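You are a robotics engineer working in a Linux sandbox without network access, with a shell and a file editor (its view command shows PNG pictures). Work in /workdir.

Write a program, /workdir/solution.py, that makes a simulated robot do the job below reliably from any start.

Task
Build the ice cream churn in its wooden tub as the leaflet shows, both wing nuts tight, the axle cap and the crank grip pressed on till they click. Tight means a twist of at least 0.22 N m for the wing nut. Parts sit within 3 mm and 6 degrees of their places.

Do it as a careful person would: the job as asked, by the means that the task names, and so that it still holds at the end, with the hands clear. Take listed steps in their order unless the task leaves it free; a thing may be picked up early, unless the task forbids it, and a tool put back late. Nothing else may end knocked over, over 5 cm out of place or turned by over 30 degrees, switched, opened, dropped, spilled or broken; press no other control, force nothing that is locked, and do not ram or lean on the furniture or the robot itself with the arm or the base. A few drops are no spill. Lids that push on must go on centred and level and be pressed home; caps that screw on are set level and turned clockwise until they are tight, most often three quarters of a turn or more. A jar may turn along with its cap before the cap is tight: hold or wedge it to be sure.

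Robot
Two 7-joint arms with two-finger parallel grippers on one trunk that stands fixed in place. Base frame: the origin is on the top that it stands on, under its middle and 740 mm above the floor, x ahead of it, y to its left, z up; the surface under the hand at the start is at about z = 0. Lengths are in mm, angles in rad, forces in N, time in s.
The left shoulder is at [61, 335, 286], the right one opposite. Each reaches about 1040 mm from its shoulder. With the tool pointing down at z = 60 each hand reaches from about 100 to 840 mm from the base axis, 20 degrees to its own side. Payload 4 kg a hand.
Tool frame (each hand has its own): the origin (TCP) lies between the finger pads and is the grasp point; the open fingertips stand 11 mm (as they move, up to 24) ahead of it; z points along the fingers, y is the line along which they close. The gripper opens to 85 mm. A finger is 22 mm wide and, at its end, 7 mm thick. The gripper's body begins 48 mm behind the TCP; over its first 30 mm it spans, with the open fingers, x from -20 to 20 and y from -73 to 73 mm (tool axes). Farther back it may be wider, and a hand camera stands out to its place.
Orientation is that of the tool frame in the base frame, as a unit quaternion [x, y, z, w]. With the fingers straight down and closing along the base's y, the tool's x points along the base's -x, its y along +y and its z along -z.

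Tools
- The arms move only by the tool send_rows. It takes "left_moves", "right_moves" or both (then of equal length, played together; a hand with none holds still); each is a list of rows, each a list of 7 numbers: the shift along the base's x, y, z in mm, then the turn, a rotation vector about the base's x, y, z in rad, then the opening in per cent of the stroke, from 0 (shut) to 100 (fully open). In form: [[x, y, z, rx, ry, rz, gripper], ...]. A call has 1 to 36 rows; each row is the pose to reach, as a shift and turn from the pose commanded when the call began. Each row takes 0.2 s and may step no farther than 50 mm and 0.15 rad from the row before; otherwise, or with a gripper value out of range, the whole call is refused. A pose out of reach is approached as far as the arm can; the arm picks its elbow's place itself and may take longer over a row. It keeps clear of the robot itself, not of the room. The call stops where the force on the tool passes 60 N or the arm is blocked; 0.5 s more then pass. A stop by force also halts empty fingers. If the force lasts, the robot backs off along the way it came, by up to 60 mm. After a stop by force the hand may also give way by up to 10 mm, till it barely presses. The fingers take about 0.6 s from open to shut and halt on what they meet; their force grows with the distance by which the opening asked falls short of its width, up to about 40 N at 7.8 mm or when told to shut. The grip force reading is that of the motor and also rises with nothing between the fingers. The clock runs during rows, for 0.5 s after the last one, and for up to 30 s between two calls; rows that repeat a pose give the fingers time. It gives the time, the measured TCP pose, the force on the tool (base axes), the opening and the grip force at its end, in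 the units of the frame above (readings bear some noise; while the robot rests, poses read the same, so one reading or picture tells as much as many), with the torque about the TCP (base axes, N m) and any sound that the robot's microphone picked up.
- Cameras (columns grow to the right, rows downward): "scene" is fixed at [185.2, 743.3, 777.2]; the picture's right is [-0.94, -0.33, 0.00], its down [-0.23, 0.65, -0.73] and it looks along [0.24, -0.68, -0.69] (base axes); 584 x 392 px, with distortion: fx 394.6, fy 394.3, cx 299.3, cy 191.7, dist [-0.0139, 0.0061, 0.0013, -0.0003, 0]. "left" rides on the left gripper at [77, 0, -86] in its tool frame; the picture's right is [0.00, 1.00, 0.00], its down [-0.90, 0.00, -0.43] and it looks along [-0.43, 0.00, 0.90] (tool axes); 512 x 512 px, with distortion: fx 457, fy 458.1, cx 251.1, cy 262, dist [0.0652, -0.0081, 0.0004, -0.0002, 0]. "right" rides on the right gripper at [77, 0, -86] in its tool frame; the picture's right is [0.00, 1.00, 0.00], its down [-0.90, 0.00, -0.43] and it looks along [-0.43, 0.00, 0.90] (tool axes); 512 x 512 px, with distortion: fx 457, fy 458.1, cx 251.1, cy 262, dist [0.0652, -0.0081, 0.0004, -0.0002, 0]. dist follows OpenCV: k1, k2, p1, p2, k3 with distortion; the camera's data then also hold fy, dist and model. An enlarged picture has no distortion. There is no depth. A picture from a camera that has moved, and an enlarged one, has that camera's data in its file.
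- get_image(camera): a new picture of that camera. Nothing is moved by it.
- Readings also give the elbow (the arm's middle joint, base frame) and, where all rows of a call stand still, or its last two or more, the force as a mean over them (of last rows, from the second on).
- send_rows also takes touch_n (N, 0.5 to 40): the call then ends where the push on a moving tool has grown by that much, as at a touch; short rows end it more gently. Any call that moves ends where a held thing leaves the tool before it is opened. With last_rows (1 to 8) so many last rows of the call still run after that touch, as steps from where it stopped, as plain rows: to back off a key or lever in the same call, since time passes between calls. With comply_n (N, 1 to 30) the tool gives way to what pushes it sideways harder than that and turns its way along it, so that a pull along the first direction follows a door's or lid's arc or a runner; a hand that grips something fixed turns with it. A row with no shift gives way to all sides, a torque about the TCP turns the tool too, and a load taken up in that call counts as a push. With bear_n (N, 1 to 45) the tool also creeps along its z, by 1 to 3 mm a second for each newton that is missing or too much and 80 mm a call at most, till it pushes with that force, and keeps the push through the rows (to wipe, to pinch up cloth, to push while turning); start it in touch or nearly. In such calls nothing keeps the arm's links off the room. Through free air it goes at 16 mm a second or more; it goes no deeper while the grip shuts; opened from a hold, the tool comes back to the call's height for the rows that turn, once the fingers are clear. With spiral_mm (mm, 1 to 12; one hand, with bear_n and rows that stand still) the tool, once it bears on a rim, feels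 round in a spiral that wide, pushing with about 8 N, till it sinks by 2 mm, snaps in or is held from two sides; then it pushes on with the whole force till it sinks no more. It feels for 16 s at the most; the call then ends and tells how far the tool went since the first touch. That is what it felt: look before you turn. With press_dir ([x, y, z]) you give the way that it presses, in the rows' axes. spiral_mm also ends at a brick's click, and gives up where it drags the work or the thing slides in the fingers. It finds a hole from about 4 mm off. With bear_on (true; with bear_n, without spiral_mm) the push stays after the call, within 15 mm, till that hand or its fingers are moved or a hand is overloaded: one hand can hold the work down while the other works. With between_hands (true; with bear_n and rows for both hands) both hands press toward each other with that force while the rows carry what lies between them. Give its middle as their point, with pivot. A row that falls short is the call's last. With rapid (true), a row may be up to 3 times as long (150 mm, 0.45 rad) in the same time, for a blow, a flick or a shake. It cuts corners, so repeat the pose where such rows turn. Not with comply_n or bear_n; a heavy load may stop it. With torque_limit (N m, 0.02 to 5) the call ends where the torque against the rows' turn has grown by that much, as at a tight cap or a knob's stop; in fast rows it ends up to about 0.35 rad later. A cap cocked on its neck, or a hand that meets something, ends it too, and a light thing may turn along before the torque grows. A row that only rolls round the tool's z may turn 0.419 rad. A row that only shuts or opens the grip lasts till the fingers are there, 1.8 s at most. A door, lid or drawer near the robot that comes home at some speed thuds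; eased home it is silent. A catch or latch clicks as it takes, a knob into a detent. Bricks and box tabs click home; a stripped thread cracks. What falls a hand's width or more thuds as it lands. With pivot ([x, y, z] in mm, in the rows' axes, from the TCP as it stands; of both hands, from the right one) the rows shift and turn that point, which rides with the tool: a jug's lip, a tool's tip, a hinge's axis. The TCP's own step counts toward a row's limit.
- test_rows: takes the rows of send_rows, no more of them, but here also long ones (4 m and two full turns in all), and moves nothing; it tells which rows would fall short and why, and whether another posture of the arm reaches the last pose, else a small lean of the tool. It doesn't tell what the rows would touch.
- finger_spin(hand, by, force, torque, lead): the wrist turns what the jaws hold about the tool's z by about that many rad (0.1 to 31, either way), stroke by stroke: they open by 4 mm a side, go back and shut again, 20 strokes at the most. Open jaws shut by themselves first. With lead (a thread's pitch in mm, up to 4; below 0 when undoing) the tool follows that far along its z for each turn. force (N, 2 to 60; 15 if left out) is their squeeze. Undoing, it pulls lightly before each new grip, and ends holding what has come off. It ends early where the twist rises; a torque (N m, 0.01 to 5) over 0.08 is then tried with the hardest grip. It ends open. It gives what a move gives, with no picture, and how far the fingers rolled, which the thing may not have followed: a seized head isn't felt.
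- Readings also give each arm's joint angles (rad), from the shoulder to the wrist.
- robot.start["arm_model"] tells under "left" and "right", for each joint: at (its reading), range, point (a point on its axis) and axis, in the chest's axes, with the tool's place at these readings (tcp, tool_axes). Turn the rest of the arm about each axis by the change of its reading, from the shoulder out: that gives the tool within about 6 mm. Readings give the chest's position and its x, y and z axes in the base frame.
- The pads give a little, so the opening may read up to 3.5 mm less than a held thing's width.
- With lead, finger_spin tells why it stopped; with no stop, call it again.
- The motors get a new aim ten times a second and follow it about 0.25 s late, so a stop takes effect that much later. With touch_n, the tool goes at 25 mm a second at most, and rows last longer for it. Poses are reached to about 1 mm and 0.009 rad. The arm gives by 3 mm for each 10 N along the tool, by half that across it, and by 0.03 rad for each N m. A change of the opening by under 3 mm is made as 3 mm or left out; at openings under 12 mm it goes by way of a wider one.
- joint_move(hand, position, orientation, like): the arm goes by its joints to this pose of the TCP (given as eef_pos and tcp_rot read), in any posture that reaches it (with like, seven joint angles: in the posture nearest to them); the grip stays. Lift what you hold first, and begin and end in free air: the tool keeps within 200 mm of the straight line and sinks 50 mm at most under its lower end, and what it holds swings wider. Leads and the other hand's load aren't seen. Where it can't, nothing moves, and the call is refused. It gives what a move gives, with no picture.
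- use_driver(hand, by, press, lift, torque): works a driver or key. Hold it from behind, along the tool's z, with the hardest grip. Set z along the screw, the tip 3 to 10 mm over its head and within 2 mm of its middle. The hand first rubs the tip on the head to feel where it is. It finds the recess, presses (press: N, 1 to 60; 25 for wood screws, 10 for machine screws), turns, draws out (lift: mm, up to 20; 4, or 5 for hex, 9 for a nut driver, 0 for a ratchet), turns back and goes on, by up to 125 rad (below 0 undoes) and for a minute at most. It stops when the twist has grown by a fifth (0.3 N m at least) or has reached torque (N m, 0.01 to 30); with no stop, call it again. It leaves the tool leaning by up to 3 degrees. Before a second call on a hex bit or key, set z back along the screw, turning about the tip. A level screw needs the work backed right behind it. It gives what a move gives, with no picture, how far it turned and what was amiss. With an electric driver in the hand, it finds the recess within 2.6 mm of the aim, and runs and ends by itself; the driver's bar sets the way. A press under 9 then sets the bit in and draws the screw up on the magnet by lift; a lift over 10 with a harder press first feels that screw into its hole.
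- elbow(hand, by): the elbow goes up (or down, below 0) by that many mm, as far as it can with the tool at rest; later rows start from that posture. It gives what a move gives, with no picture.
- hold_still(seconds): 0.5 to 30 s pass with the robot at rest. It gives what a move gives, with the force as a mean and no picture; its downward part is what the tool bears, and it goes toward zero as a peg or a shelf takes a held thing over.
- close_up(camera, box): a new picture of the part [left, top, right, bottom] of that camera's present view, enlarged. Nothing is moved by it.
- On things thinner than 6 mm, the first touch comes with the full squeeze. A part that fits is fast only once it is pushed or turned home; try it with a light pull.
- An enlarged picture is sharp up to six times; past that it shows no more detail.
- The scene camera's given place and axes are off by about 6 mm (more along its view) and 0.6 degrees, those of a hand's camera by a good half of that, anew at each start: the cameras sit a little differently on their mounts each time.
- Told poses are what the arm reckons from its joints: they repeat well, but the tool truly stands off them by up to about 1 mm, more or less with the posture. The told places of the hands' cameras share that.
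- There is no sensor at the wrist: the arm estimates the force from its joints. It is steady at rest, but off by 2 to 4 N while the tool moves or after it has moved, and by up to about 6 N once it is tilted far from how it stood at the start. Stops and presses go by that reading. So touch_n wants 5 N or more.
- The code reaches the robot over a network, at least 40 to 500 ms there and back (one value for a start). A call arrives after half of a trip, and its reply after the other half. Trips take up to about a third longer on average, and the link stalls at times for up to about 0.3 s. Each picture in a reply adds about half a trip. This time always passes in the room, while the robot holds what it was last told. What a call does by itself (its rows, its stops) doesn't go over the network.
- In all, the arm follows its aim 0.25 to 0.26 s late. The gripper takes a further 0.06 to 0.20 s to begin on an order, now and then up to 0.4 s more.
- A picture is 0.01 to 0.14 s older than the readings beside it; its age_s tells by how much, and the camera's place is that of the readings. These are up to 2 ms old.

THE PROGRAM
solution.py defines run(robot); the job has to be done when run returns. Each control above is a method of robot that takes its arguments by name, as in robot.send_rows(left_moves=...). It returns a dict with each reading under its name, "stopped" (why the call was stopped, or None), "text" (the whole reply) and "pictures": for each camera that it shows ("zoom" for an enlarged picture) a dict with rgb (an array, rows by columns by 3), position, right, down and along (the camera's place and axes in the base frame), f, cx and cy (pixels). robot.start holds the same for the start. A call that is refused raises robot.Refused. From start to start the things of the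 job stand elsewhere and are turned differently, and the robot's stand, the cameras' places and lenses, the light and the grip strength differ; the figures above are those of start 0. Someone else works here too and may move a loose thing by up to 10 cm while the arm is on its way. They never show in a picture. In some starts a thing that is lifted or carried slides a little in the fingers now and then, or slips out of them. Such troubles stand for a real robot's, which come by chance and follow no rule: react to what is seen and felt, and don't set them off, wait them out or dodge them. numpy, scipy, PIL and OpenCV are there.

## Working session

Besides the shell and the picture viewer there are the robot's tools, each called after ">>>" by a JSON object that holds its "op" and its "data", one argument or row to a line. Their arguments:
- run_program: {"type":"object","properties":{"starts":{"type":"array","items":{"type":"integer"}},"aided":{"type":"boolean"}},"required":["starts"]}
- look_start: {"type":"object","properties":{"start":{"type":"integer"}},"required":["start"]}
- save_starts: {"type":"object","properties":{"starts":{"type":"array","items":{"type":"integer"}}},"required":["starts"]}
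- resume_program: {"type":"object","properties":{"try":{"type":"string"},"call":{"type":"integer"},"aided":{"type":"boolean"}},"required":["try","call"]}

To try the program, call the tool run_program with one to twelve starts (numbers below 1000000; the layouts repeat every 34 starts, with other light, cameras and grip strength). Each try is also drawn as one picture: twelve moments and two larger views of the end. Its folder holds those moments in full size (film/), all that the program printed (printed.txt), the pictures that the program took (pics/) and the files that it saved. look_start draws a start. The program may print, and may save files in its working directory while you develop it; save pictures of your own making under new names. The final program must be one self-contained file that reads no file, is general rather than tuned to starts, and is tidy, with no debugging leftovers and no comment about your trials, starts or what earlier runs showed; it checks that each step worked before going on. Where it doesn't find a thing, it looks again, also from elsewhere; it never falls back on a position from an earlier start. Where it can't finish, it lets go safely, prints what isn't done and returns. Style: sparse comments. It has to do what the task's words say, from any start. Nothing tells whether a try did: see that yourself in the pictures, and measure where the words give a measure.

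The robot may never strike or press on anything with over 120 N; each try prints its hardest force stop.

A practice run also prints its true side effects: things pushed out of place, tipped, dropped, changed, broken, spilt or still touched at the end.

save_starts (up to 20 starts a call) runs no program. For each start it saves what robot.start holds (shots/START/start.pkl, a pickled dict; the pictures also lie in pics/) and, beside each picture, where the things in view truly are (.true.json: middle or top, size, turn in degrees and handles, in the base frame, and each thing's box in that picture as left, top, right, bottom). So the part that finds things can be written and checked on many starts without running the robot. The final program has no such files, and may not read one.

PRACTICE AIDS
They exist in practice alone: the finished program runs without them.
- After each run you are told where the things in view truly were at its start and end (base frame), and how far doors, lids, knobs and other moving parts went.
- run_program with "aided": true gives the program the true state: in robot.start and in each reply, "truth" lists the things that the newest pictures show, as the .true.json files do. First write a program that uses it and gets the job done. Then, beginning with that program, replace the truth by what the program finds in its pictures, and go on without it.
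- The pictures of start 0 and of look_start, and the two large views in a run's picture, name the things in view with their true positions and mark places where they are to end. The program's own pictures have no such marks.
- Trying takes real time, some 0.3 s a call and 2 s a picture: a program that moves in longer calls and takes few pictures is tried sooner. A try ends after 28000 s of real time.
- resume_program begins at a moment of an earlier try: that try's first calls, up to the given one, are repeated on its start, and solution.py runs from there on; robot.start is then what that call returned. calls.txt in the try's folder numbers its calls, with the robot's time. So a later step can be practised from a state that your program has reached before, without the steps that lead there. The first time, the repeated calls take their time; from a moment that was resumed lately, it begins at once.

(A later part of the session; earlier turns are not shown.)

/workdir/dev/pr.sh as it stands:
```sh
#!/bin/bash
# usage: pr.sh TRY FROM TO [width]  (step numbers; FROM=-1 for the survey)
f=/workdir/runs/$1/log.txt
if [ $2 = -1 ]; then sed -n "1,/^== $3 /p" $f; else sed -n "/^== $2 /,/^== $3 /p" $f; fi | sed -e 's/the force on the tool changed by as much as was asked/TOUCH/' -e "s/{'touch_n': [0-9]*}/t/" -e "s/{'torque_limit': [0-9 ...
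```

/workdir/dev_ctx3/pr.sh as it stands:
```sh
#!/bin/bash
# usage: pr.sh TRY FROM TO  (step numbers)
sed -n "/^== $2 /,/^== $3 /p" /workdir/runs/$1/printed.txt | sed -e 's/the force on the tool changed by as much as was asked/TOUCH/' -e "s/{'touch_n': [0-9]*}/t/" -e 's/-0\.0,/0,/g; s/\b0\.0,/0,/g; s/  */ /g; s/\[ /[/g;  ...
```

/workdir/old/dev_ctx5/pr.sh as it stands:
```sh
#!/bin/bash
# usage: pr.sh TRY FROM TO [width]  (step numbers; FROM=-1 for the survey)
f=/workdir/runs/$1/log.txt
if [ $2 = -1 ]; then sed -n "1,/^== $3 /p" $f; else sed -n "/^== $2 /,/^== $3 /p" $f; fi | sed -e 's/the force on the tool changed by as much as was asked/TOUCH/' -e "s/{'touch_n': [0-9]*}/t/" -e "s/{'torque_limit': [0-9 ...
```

View /workdir/runs/028_start5/film.png

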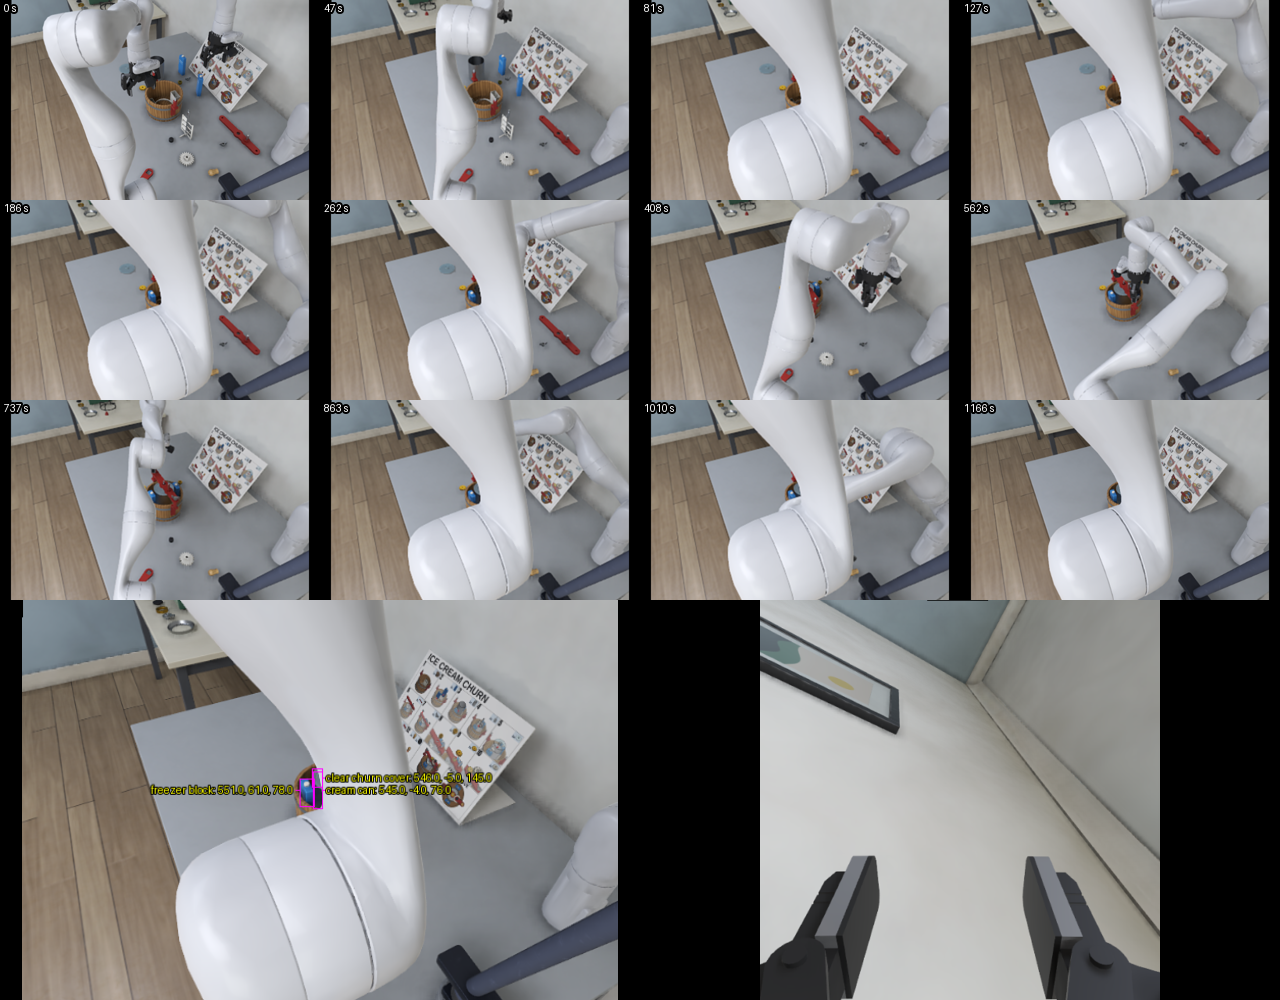

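```bash
cd /workdir; bash dev/pr.sh 028_start1 14 20 220; echo; bash dev/pr.sh 028_start17 12 20 200 | grep -v 'press r' | tail -60
```

```text
== 14 crank
1108 #729 hover l [0,0,0,0.0] tcp=[347 -51.4 283.5] F=[0.1,0.4,0.4] w=43.7 
 [192] track_churn bridge d=[0.4 0.3 0 0 0 -0.2] sc=0.80>0.85/191 at [345.9 0.6 160 0 0 -89.9] true-est=[-0.9 0.4 -0.5] yaw=-90.0 tilt=0
 [193] measure crankgrip d=[0.3 0.9 0.3 -1.3 -1.1 0.2] sc=0.19>0.66/117 at [347.6 14.5 199.3 -1.8 0.2 90.3] true-est=[0.7 0.1 -0.2] yaw=74.0 tilt=2
1116 #733 crank_forward l [0.6,1.4,-29.7,-0.0] t tcp=[347.7 14.9 243.2] F=[-0.7,1.6,1.0] w=43.7 
1117 #734 crank_forward l [0,0,0,0.0] tcp=[347.5 14.9 243.1] F=[-0.5,1.6,1.2] w=26.5 
1126 #735 crank_forward l [-1.5,-123.7,0.7,0.0] t tcp=[364.4 -109.7 246.7] F=[-3.2,-0.4,-1.0] w=26.5 TOUCH 
1126 #736 back_off l [0,0,0,0.0] tcp=[365 -109.1 247.2] F=[-0.1,1.9,-0.2] w=34.9 
1128 #737 back_off l [0.7,0.6,25.2,0.0] tcp=[365.9 -108.6 272.2] F=[-0.6,1.4,-0.3] w=34.9 
1130 #738 hover l [0,0,0,0.0] tcp=[365.9 -108.6 272.4] F=[-0.6,1.3,-0.3] w=42.8 
 [194] track_churn bridge d=[-0.5 -0.2 0 0 0 -0.2] sc=-0.03>-0.03/103 at [345.5 0.4 160 0 0 -90.1] true-est=[-4.5 -86.4 -0.5] yaw=-154.0 tilt=0
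!! TROUBLE Trouble the tub is not where it was ['crank_forward','crank_forward','hover','track_churn']
1132 #741 back_off l [0,0,0,0.0] tcp=[364.1 -108 273.1] F=[-0.1,1.2,-0.8] w=50.8 
1133 #742 back_off l [-0.1,0.1,24.0,0.0] tcp=[364.4 -107.8 297.1] F=[-1.2,1.0,-1.4] w=50.8 
1135 #743 lift_clear l [0.1,0.1,30.0,0.0] t tcp=[364 -107.7 327.6] F=[-0.4,0,0.6] w=50.8 
cpu 56.959458173

1122 #656 put_down r [-2.0,4.1,-18.9,0.0] t part=[448.8 109.9 6.2] F=[-0.3,0.5,-3.3] w=26.9 
1124 #657 put_down r [-0.2,0.2,-8.3,0.0] t part=[449.2 109.8 -2.8] F=[-0.7,0.3,-2.7] w=26.9 
1125 #658 back_off r [0,0,0,0.0] tcp=[427.5 120.9 37.1] F=[-1.4,0.4,-2.9] w=35.3 
1126 #659 back_off r [-18.1,10.1,11.8,0.0] tcp=[408.9 131.1 49] F=[-0.1,0.7,-3.0] w=35.3 
1128 #660 lift_clear r [-0.1,-0.1,30.1,0.0] t tcp=[409 130.9 79.1] F=[-0.7,0.9,-3.1] w=35.3 
 plan crank grip right cost=0.3 w=27 tilt=0/5 from [449 110 0 0 0 -75.] to [561 -64 196 4 -4 -89.] cpu=51
 [205] locate_approach crankgrip d=[0.8 2.2 0 0 0 0] sc=0.20>0.46/44 at [449.4 112.2 0 0 0 -75] true-est=[-0.4 -0.2 0] yaw=-174.0 tilt=0
 rel=0.65
1136 #663 approach r [44.1,13.8,-67.9,0.0] tcp=[449.8 112 85.9] F=[0.3,-0.7,-0.6] w=43.1 
 [206] approach crankgrip d=[0.3 0.4 0.3 0 0 0.1] sc=0.38>0.56/114 at [449.7 112.6 0.3 0 0 -74.9] true-est=[-0.7 -0.6 -0.3] yaw=-174.0 tilt=0
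1139 #665 approach r [0.2,0.5,-41.9,-0.0] t tcp=[449.1 112.5 43.6] F=[0,0.1,-1.3] w=43.1 
1141 #666 pick r [0,0,0,0.0] tcp=[449.2 112.7 43.9] F=[-0.1,0.2,-1.2] w=26.3 
1143 #667 lift_clear r [-0.1,0,29.9,0.0] t part=[449.9 112.8 30.6] F=[-0.4,0.9,-1.9] w=26.3 
 [207] measure_hold crankgrip d=[-0.2 0 -0.4 -0.1 -0.9 0] sc=0.43>0.63/132 at [449.4 112.6 31 -0.7 0.4 -74.8] true-est=[-0.6 -0.7 -1] yaw=-174.0 tilt=0
1145 #669 swing r J part=[502.4 -65.5 234.3] F=[-0.9,1.4,-3.7] w=26.3 
 [208] measure_hold crankgrip d=[0 0 0 0 -0.1 0] sc=0.68>0.68/132 at [502.3 -65.5 234.3 4 -3.6 -89] true-est=[-0.6 -0.4 -1.3] yaw=172.0 tilt=6
 [209] track_churn bridge d=[0.2 0.7 0 0 0 0] sc=0.83>0.92/98 at [575.3 -63.2 160 0 0 1.1] true-est=[-0.3 -0.8 -0.5] yaw=1.0 tilt=0
 [210] pinpoint crank d=[1 -0.7 0 0 0 0] sc=0.23>0.55/16 at [624.4 -63.4 193.3 7.6 0.1 -179] true-est=[-0.2 -0.2 0.1] yaw=-179.0 tilt=4
1147 #673 aim r [55.9,1.1,5.6,-0.0] part=[557.7 -64.9 239.8] F=[-0.2,1.2,-1.7] w=26.3 
 [211] measure_hold crankgrip d=[0 0 -0.1 0 0 0] sc=0.59>0.59/132 at [557.8 -64.9 239.9 3.4 -3.8 -89] true-est=[-0.2 -0.1 -0.8] yaw=172.0 tilt=5
1149 #675 enter r [1.7,0.1,-18.0,-0.0] t part=[560.2 -64.3 222] F=[0.4,0.3,-1.1] w=26.3 
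1151 #676 enter r [0.6,-0.2,-8.5,-0.0] t part=[560 -64.3 213] F=[0.8,0,-1.4] w=26.3 
1153 #677 settle r [1.3,0,-18.6,-0.0] t part=[561.4 -64.5 198] F=[0.4,-1.0,3.8] w=26.3 
1155 #678 back_off r [0,0,0,0.0] tcp=[557.1 -64.7 240.9] F=[1.2,-0.2,-1.2] w=34.7 
1156 #679 back_off r [-2.4,-0.3,25.1,0.0] tcp=[554.5 -64.2 262.6] F=[0.9,0.2,-0.5] w=34.7 
 [212] measure crankgrip d=[-0.5 0.5 0.5 -0.1 0.1 -0.1] sc=0.31>0.67/120 at [561 -64 198.4 3.7 -3.6 -89.1] true-est=[-0.4 0 -1.4] yaw=172.0 tilt=5
1168 #688 lift_clear r [0.2,0,30.1,0.0] t tcp=[555 -64.3 299.5] F=[-1.4,0.5,-1.5] w=0.0 
== 13 axle cap
 plan axle cap right cost=3.2 w=22 tilt=0/0 from [669 -225 0 0 0 -135.] to [623 -62 200 0 0 -104.] cpu=52
 [213] locate_approach axlecap d=[-1.8 0.8 0 0 0 0] sc=0.37>0.90/69 at [667.3 -224.3 0 0 0 -135] true-est=[0.7 0.3 0] yaw=-52.0 tilt=0
 rel=1.29
1175 #692 approach r [30.2,-30.8,-67.8,-0.0] tcp=[667.4 -224.4 70.1] F=[-1.0,-0.2,-0.8] w=38.1 
 [214] approach axlecap d=[0.3 0.2 0.8 0 0 1] sc=0.53>0.81/92 at [667.6 -224.1 0.8 0 0 -134] true-est=[0.4 0.1 -0.8] yaw=-52.0 tilt=0
1178 #694 approach r [0.2,0.2,-41.9,0.0] t tcp=[667.7 -224 28.3] F=[1.8,-0.2,-0.3] w=38.1 
1178 #695 pick r [0,0,0,0.0] tcp=[667.8 -224.1 28.2] F=[1.7,-0.2,-0.3] w=21.6 
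1180 #696 lift_clear r [0.1,-0.1,29.8,0.0] t part=[667.7 -224.4 30.1] F=[1.0,-0.8,-1.9] w=21.6 
 [215] measure_hold axlecap d=[0 0.1 -0.7 0 0 0] sc=0.61>0.78/92 at [667.7 -224.4 30.8 0.1 0 -133.9] true-est=[0.3 -0.6 -0.8] yaw=-52.0 tilt=0
1183 #698 swing r J part=[668.3 -225.1 190.9] F=[0.6,0.1,-1.8] w=21.6 
1184 #699 swing r J part=[594.2 -54.5 233.6] F=[0.9,0.9,-0.5] w=21.6 
 [216] measure_hold axlecap d=[0 0 -0.1 0 0 0] sc=0.79>0.79/92 at [594.2 -54.5 233.6 0 0.1 -104.1] true-est=[-0.2 -0.5 -1.6] yaw=-22.0 tilt=0
 [217] track_churn bridge d=[0.5 -0.2 0 0 0 0] sc=0.72>0.78/91 at [575.8 -63.4 160 0 0 1] true-est=[-0.8 -0.6 -0.5] yaw=1.0 tilt=0
 [218] pinpoint bridge d=[-0.1 0.1 0 0 0 0] sc=0.54>0.64/36 at [575.6 -63.3 160 0 0 1] true-est=[-0.6 -0.7 -0.5] yaw=1.0 tilt=0
1187 #703 aim r [29.4,-7.8,-0.3,0.0] part=[623.4 -63 231.7] F=[-1.1,-0.8,-1.2] w=21.6 
 [219] measure_hold axlecap d=[0 0 0 0 0 -0.] sc=0.72>0.73/92 at [623.5 -63 231.7 0 0 -104.1] true-est=[0.5 0 -0.7] yaw=-22.0 tilt=0
1188 #705 enter r [0,0.3,-17.2,0.0] t part=[623.7 -62 215.3] F=[0,-0.6,-0.5] w=21.6 
1190 #706 enter r [-0.1,-0.3,-8.9,-0.0] t part=[623.7 -62.7 206.1] F=[0.5,-0.3,-0.7] w=21.6 
1192 #707 settle r [0,0,-7.8,0.0] t part=[623.9 -62.2 202.3] F=[-0.5,-0.7,5.0] w=21.6 
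1193 #708 back_off r [0,0,0,0.0] tcp=[623.8 -62.2 229.7] F=[0.6,-0.2,-0.5] w=30.0 
1194 #709 back_off r [0,0.1,25.2,0.0] tcp=[623.8 -62.3 251.3] F=[-0.9,-0.9,-2.6] w=30.0 
 [220] measure axlecap d=[0.1 -0.2 0.5 -0.1 0 0.2] sc=0.70>0.79/92 at [624 -62.4 202.9 0 -0.3 -103.9] true-est=[0 0.4 -0.9] yaw=-22.0 tilt=0
1213 #724 lift_clear r [-0.3,-0.1,30.1,0.0] t tcp=[623.2 -62.7 283.2] F=[-0.3,-0.2,-1.7] w=0.0 
== 14 crank
1218 #725 hover r [0,0,0,0.0] tcp=[623.1 -62.5 283.6] F=[-0.2,-0.6,-1.6] w=43.7 
 [221] track_churn bridge d=[-0.4 0 0 0 0 0.1] sc=0.89>0.91/177 at [575.2 -63.3 160 0 0 1.1] true-est=[-0.2 -0.7 -0.5] yaw=1.0 tilt=0
 [222] measure crankgrip d=[-0.1 -1.1 0.1 0.4 0 0.6] sc=0.07>0.18/44 at [562.4 -65.6 199.1 0.1 0.7 -178.5] true-est=[-1.4 1.8 -1.1] yaw=172.0 tilt=2
!! TROUBLE Trouble the crank grip is not to be seen ['run','complete','crank_forward','crank_forward']
1228 #731 back_off r [0,0,0,0.0] tcp=[555.6 -78.4 270.2] F=[-0.9,1.7,-0.7] w=51.2 
1229 #732 back_off r [-3.9,-7.4,22.5,0.0] tcp=[550.8 -85.8 293] F=[-0.2,0.4,-0.5] w=51.5 
1231 #733 lift_clear r [-0.2,-0.3,30.1,0.0] t tcp=[551.1 -85.6 322.9] F=[-0.7,0.2,-1.3] w=51.5 
cpu 56.996439378
```

```bash
cd /workdir; bash dev/pr.sh 028_start0 12 20 200 | head -90; cat runs/028_start1/printed.txt | tail; ls runs/028_start1 | grep -v dbg
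```

```text
== 12 crank grip
 plan crank grip left cost=8.0 w=27 tilt=51/34 from [275 -321 10 -83 -32 58.] to [544 35 0 0 0 180.] cpu=43
 [165] locate_approach crankgrip d=[-2.1 -4.9 0 0 0 3.4] sc=0.05>0.72/137 at [273.1 -325.6 10.5 -82.6 -34.8 60.8] true-est=[-0.7 -0.1 -0.5] yaw=-111.0 tilt=85
 rel=1.03
!! TROUBLE Trouble the crank grip needs another grasp ['advance','pick','pick','approach']
945 #545 back_off l [0,0,0,0.0] tcp=[172.2 -239.5 86.5] F=[-0.5,3.0,-0.7] w=42.8 
946 #546 back_off l [-13.4,12.9,15.1,0.0] tcp=[158.7 -226.4 101.1] F=[0.6,3.2,-2.5] w=42.8 
947 #547 lift_clear l [0.1,0.1,-0.1,0.0] t tcp=[158.6 -226.3 101.1] F=[0.5,3.3,-2.6] w=42.8 
 plan crank grip left cost=7.1 w=27 tilt=40/46 from [273 -326 10 37 -87 -83.] to [544 35 0 0 0 -30.] cpu=43
 [166] locate_approach crankgrip d=[0.3 0.4 0 0 0 0.2] sc=0.53>0.69/136 at [273.4 -325.2 10.5 37.2 -87.2 -82.9] true-est=[-1 -0.5 -0.5] yaw=-111.0 tilt=85
 rel=0.99
963 #553 approach l [-3.9,-21.5,-78.1,0.0] tcp=[225.8 -288.5 65.3] F=[1.4,2.0,-1.5] w=42.8 
 [167] approach crankgrip d=[0.1 -0.1 -0.2 0 0 0] sc=0.38>0.42/75 at [273.5 -325.3 10.3 37.3 -87.2 -82.9] true-est=[-1.1 -0.3 -0.3] yaw=-111.0 tilt=85
965 #555 approach l [19.3,-19.5,-32.0,0.0] t tcp=[244.8 -307.9 34.1] F=[0.5,2.5,-2.1] w=42.8 
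967 #556 pick l [0,0,0,0.0] tcp=[244.6 -307.7 33.9] F=[0.2,2.4,-1.8] w=26.4 
969 #557 lift_clear l [-0.2,0.2,30.1,0.0] t part=[273.2 -325.1 40.3] F=[-1.2,0.8,-1.8] w=26.4 
 [168] measure_hold crankgrip d=[0 -0.1 0.3 0 0.1 -0.3] sc=0.28>0.28/55 at [273.3 -325.2 40.1 37.2 -87 -82.6] true-est=[-1.9 -3.4 -0.1] yaw=-111.0 tilt=84
 [169] measure_hold crankgrip d=[0.1 -0.1 -0.2 0.7 -3.1 5.1] sc=0.18>0.35/66 at [279.8 -331.2 38.9 39.1 -92.5 -85.1] true-est=[-8.9 1.5 2.5] yaw=-111.0 tilt=84
 [170] measure_hold crankgrip d=[-0.1 -1.5 -1.9 1.4 1.1 5.3] sc=0.16>0.33/56 at [272.8 -328.9 39.3 35.8 -89.6 -88.2] true-est=[-2.3 -1.2 0.7] yaw=-111.0 tilt=84
 [171] measure_hold crankgrip d=[0.1 -0.6 0.2 0.5 0.1 1.4] sc=0.28>0.31/56 at [272.8 -326.1 40.4 36.9 -88.1 -84.1] true-est=[-1.7 -3 -0.3] yaw=-111.0 tilt=84
 [172] measure_hold crankgrip d=[-0.2 -0.4 -1.6 0.5 3.8 4.3] sc=0.12>0.36/66 at [278.8 -330.6 39.2 39 -92.2 -84.4] true-est=[-7.8 1.1 2.2] yaw=-111.0 tilt=84
 [173] measure_hold crankgrip d=[0.4 -0.1 0.1 0 -2 -0.8] sc=0.12>0.15/44 at [264.6 -323.8 29.9 22.6 -66.8 -96.4] true-est=[3.7 -5.4 2.5] yaw=-111.0 tilt=84
973 #559 swing l J part=[279 -331 199.5] F=[-0.5,1.7,-1.9] w=26.4 
976 #560 swing l J part=[473 -50.3 93.1] F=[0.8,-2.3,-0.8] w=26.4 
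980 #561 swing l J part=[543.5 35.5 182.4] F=[-2.4,1.4,-3.4] w=26.4 
981 #562 swing l J part=[544 35.3 29.8] F=[-2.0,4.2,-0.5] w=26.4 
 [174] measure_hold crankgrip d=[0 0 -0.3 0 0.4 0.7] sc=0.31>0.33/62 at [544.2 35.3 29.9 -0.7 -0.5 -30.1] true-est=[2.9 0.4 7.1] yaw=3.0 tilt=7
 [175] measure_hold crankgrip d=[0 0 -0.5 0.1 0.6 0.7] sc=0.31>0.34/62 at [544.2 35.3 30.1 -1 -0.5 -30.1] true-est=[2.9 0.3 6.9] yaw=3.0 tilt=7
 [176] measure_hold crankgrip d=[0 0.1 0.1 0 0.1 0.4] sc=0.26>0.27/44 at [542.5 32.2 30.9 -7.2 1.1 -29.5] true-est=[3.5 1.6 6.3] yaw=3.0 tilt=7
 [177] measure_hold crankgrip d=[0.3 0.5 1.1 0 -0.5 2.4] sc=0.15>0.30/64 at [543.5 34.3 23.5 -0.2 -1.9 -31.3] true-est=[4.1 1.4 13.5] yaw=3.0 tilt=7
 [178] measure_hold crankgrip d=[0.1 0.1 0.9 0.1 -0.3 0.6] sc=0.18>0.26/43 at [537 21.4 32.9 -25.5 5 -28.1] true-est=[6.3 6.7 6.1] yaw=3.0 tilt=7
 [179] measure_hold crankgrip d=[0.3 0.6 0.3 -0.2 0.5 1.3] sc=0.18>0.26/40 at [538.3 25.7 24.6 -15.1 2.4 -29.8] true-est=[6.6 5.5 13.1] yaw=3.0 tilt=7
984 #564 put_down l [-0.2,-0.6,-24.0,0.0] t part=[543.8 35.2 5.5] F=[-2.5,2.7,-0.2] w=26.4 
986 #565 put_down l [0,0.1,-7.9,0.0] t part=[543.7 35.1 -2.4] F=[-1.9,3.8,-0.4] w=26.4 
987 #566 back_off l [0,0,0,0.0] tcp=[558.2 53.1 39.9] F=[-1.9,3.9,-0.2] w=34.8 
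988 #567 back_off l [9.2,15.4,15.6,0.0] tcp=[567.4 69.2 55.7] F=[-3.1,1.5,-0.2] w=34.8 
990 #568 lift_clear l [0,0.3,29.9,0.0] t tcp=[567.1 68.7 85.6] F=[-2.0,2.3,-1.8] w=34.8 
 plan crank grip left cost=0.3 w=27 tilt=0/5 from [544 35 0 0 0 180.] to [346 14 196 0 -8 -180.] cpu=45
 [180] locate_approach crankgrip d=[0.6 1 0 0 0 0] sc=0.18>0.23/44 at [544.4 36.1 0 0 0 -180] true-est=[-0.4 -0.1 0] yaw=4.0 tilt=0
 rel=0.33
!! TROUBLE Missed the crank grip is not where it was ['advance','pick','pick','approach']
997 #572 back_off l [0,0,0,0.0] tcp=[543.9 80.2 153.8] F=[2.6,0.9,-2.9] w=42.8 
998 #573 back_off l [0.1,0,23.9,0.0] tcp=[543.9 80.4 177.6] F=[2.4,0.5,-2.2] w=42.8 
1000 #574 lift_clear l [0,0.1,29.8,0.0] t tcp=[543.8 80.6 207.8] F=[1.4,-0.4,-1.2] w=42.8 
 scan left [517 51 268.] True 1
 cand crank grip 0.40 [543 39 0.] true-est=[1.1 -3.4 0] yaw=4.0 tilt=0
 cand crank grip 0.39 [564 54 10.] true-est=[-5.6 -4.2 7.5] yaw=4.0 tilt=0
 [181] locate_confirm crankgrip d=[1.4 -3.4 0 0 0 0] sc=0.19>0.28/44 at [544.3 36 0 0 0 0] true-est=[-0.3 0 0] yaw=4.0 tilt=0
 rel=0.31
 [182] locate_confirm crankgrip d=[-3.8 2.9 0 0 0 9.4] sc=0.16>0.19/118 at [560 57 10.5 89.5 45.3 -99] true-est=[-4.3 -5 7.5] yaw=4.0 tilt=0
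 rel=0.16
 scanned 0.4 s; missing ['crank grip']
 scan left [525 10 269.] True 1
 cand crank grip 0.37 [544 40 0.] true-est=[0.3 -3.7 0] yaw=4.0 tilt=0
 cand crank grip 0.38 [563 55 10.] true-est=[-5.2 -4.5 7.5] yaw=4.0 tilt=0
 [183] locate_confirm crankgrip d=[-1.3 0.8 0 0 0 3.7] sc=0.19>0.21/118 at [561.3 56 10.5 90.9 43.8 -100.6] true-est=[-4.9 -4.4 7.5] yaw=4.0 tilt=0
 rel=0.20
 [184] locate_confirm crankgrip d=[0.6 -4.1 0 0 0 0] sc=0.19>0.30/44 at [544.3 35.5 0 0 0 0] true-est=[-0.3 0.5 0] yaw=4.0 tilt=0
 rel=0.33
 scanned 0.4 s; missing ['crank grip']
 scan left [483 256 449.] True 1
 cand crank grip 0.64 [545 35 -0.] true-est=[-0.7 1.2 0] yaw=4.0 tilt=0
 cand crank grip 0.45 [545 56 10.] true-est=[-1.5 -0.6 7.5] yaw=4.0 tilt=0
 [185] locate_confirm crankgrip d=[0 -0.3 0 0 0 0] sc=0.58>0.60/111 at [544.7 34.5 0 0 0 0] true-est=[-0.7 1.5 0] yaw=4.0 tilt=0
 rel=0.75
 [186] locate_confirm crankgrip d=[-5.7 -0.8 0 0 0 11.5] sc=0.27>0.30/153 at [539.2 55.6 10.5 55.7 70.4 -61.6] true-est=[0.3 -0.3 7.5] yaw=4.0 tilt=0
 rel=0.25
 scanned 0.4 s; missing ['crank grip']
 scan left [221 216 454.] True 1
 scanned 0.1 s; missing ['crank grip']
 scan left [198 -220 449.] True 1
 scanned 0.1 s; missing ['crank grip']
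 scan left [497 -224 449.] True 1
 cand crank grip 0.22 [492 -660 0.] true-est=[52 695.5 0] yaw=4.0 tilt=0
 cand crank grip 0.35 [483 -653 10.] true-est=[41.2 690.7 7.5] yaw=4.0 tilt=0
 cand crank grip 0.27 [425 -651 10.] true-est=[99.7 690.6 7.5] yaw=4.0 tilt=0
 [187] locate_confirm crankgrip d=[38.8 2.4 0 0 0 -165.8] sc=0.45>0.68/43 at [521.7 -650.8 10.5 115.6 9.9 -127.9] true-est=[41.9 690.2 7.5] yaw=4.0 tilt=0
 rel=0.33
 [188] locate_confirm crankgrip d=[-1.8 0.9 0 0 0 -1.2] sc=0.24>0.36/56 at [422.9 -650.6 10.5 7.5 84 -8.3] true-est=[101.5 690.1 7.5] yaw=4.0 tilt=0
 rel=0.16
 scanned 0.5 s; missing ['crank grip']
 scan left [99 17 338.] True 1
 scanned 0.1 s; missing ['crank grip']
 scan left [327 373 339.] True 1
 cand crank grip 0.21 [391 657 0.] true-est=[153.1 -620.9 0] yaw=4.0 tilt=0
 cand crank grip 0.25 [224 656 -0.] true-est=[319.9 -620.5 0] yaw=4.0 tilt=0
 cand crank grip 0.42 [377 654 10.] true-est=[146.7 -617.9 7.5] yaw=4.0 tilt=0
 cand crank grip 0.26 [235 652 10.] true-est=[328.9 -617.1 7.5] yaw=4.0 tilt=0
 [189] locate_confirm crankgrip d=[0.9 -2.3 0 0 0 6.4] sc=0.50>0.56/85 at [378.4 651.3 10.5 -5.3 84.1 5.9] true-est=[145.9 -617.8 7.5] yaw=4.0 tilt=0
 rel=0.35
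Trouble: [789s] the bush does not go in.
Trouble: [836s] the fingers missed the small gear.
Trouble: [917s] the crank left the fingers.
Trouble: [1131s] the tub is not where it was.
gave up at []
calls.txt
film
film.png
log.txt
pics
printed.txt
solution.py
state_0.pkl
state_1.pkl
state_10.pkl
state_11.pkl
state_12.pkl
state_13.pkl
state_14.pkl
state_2.pkl
state_3.pkl
state_4.pkl
state_5.pkl
state_6.pkl
state_7.pkl
state_8.pkl
state_9.pkl
```

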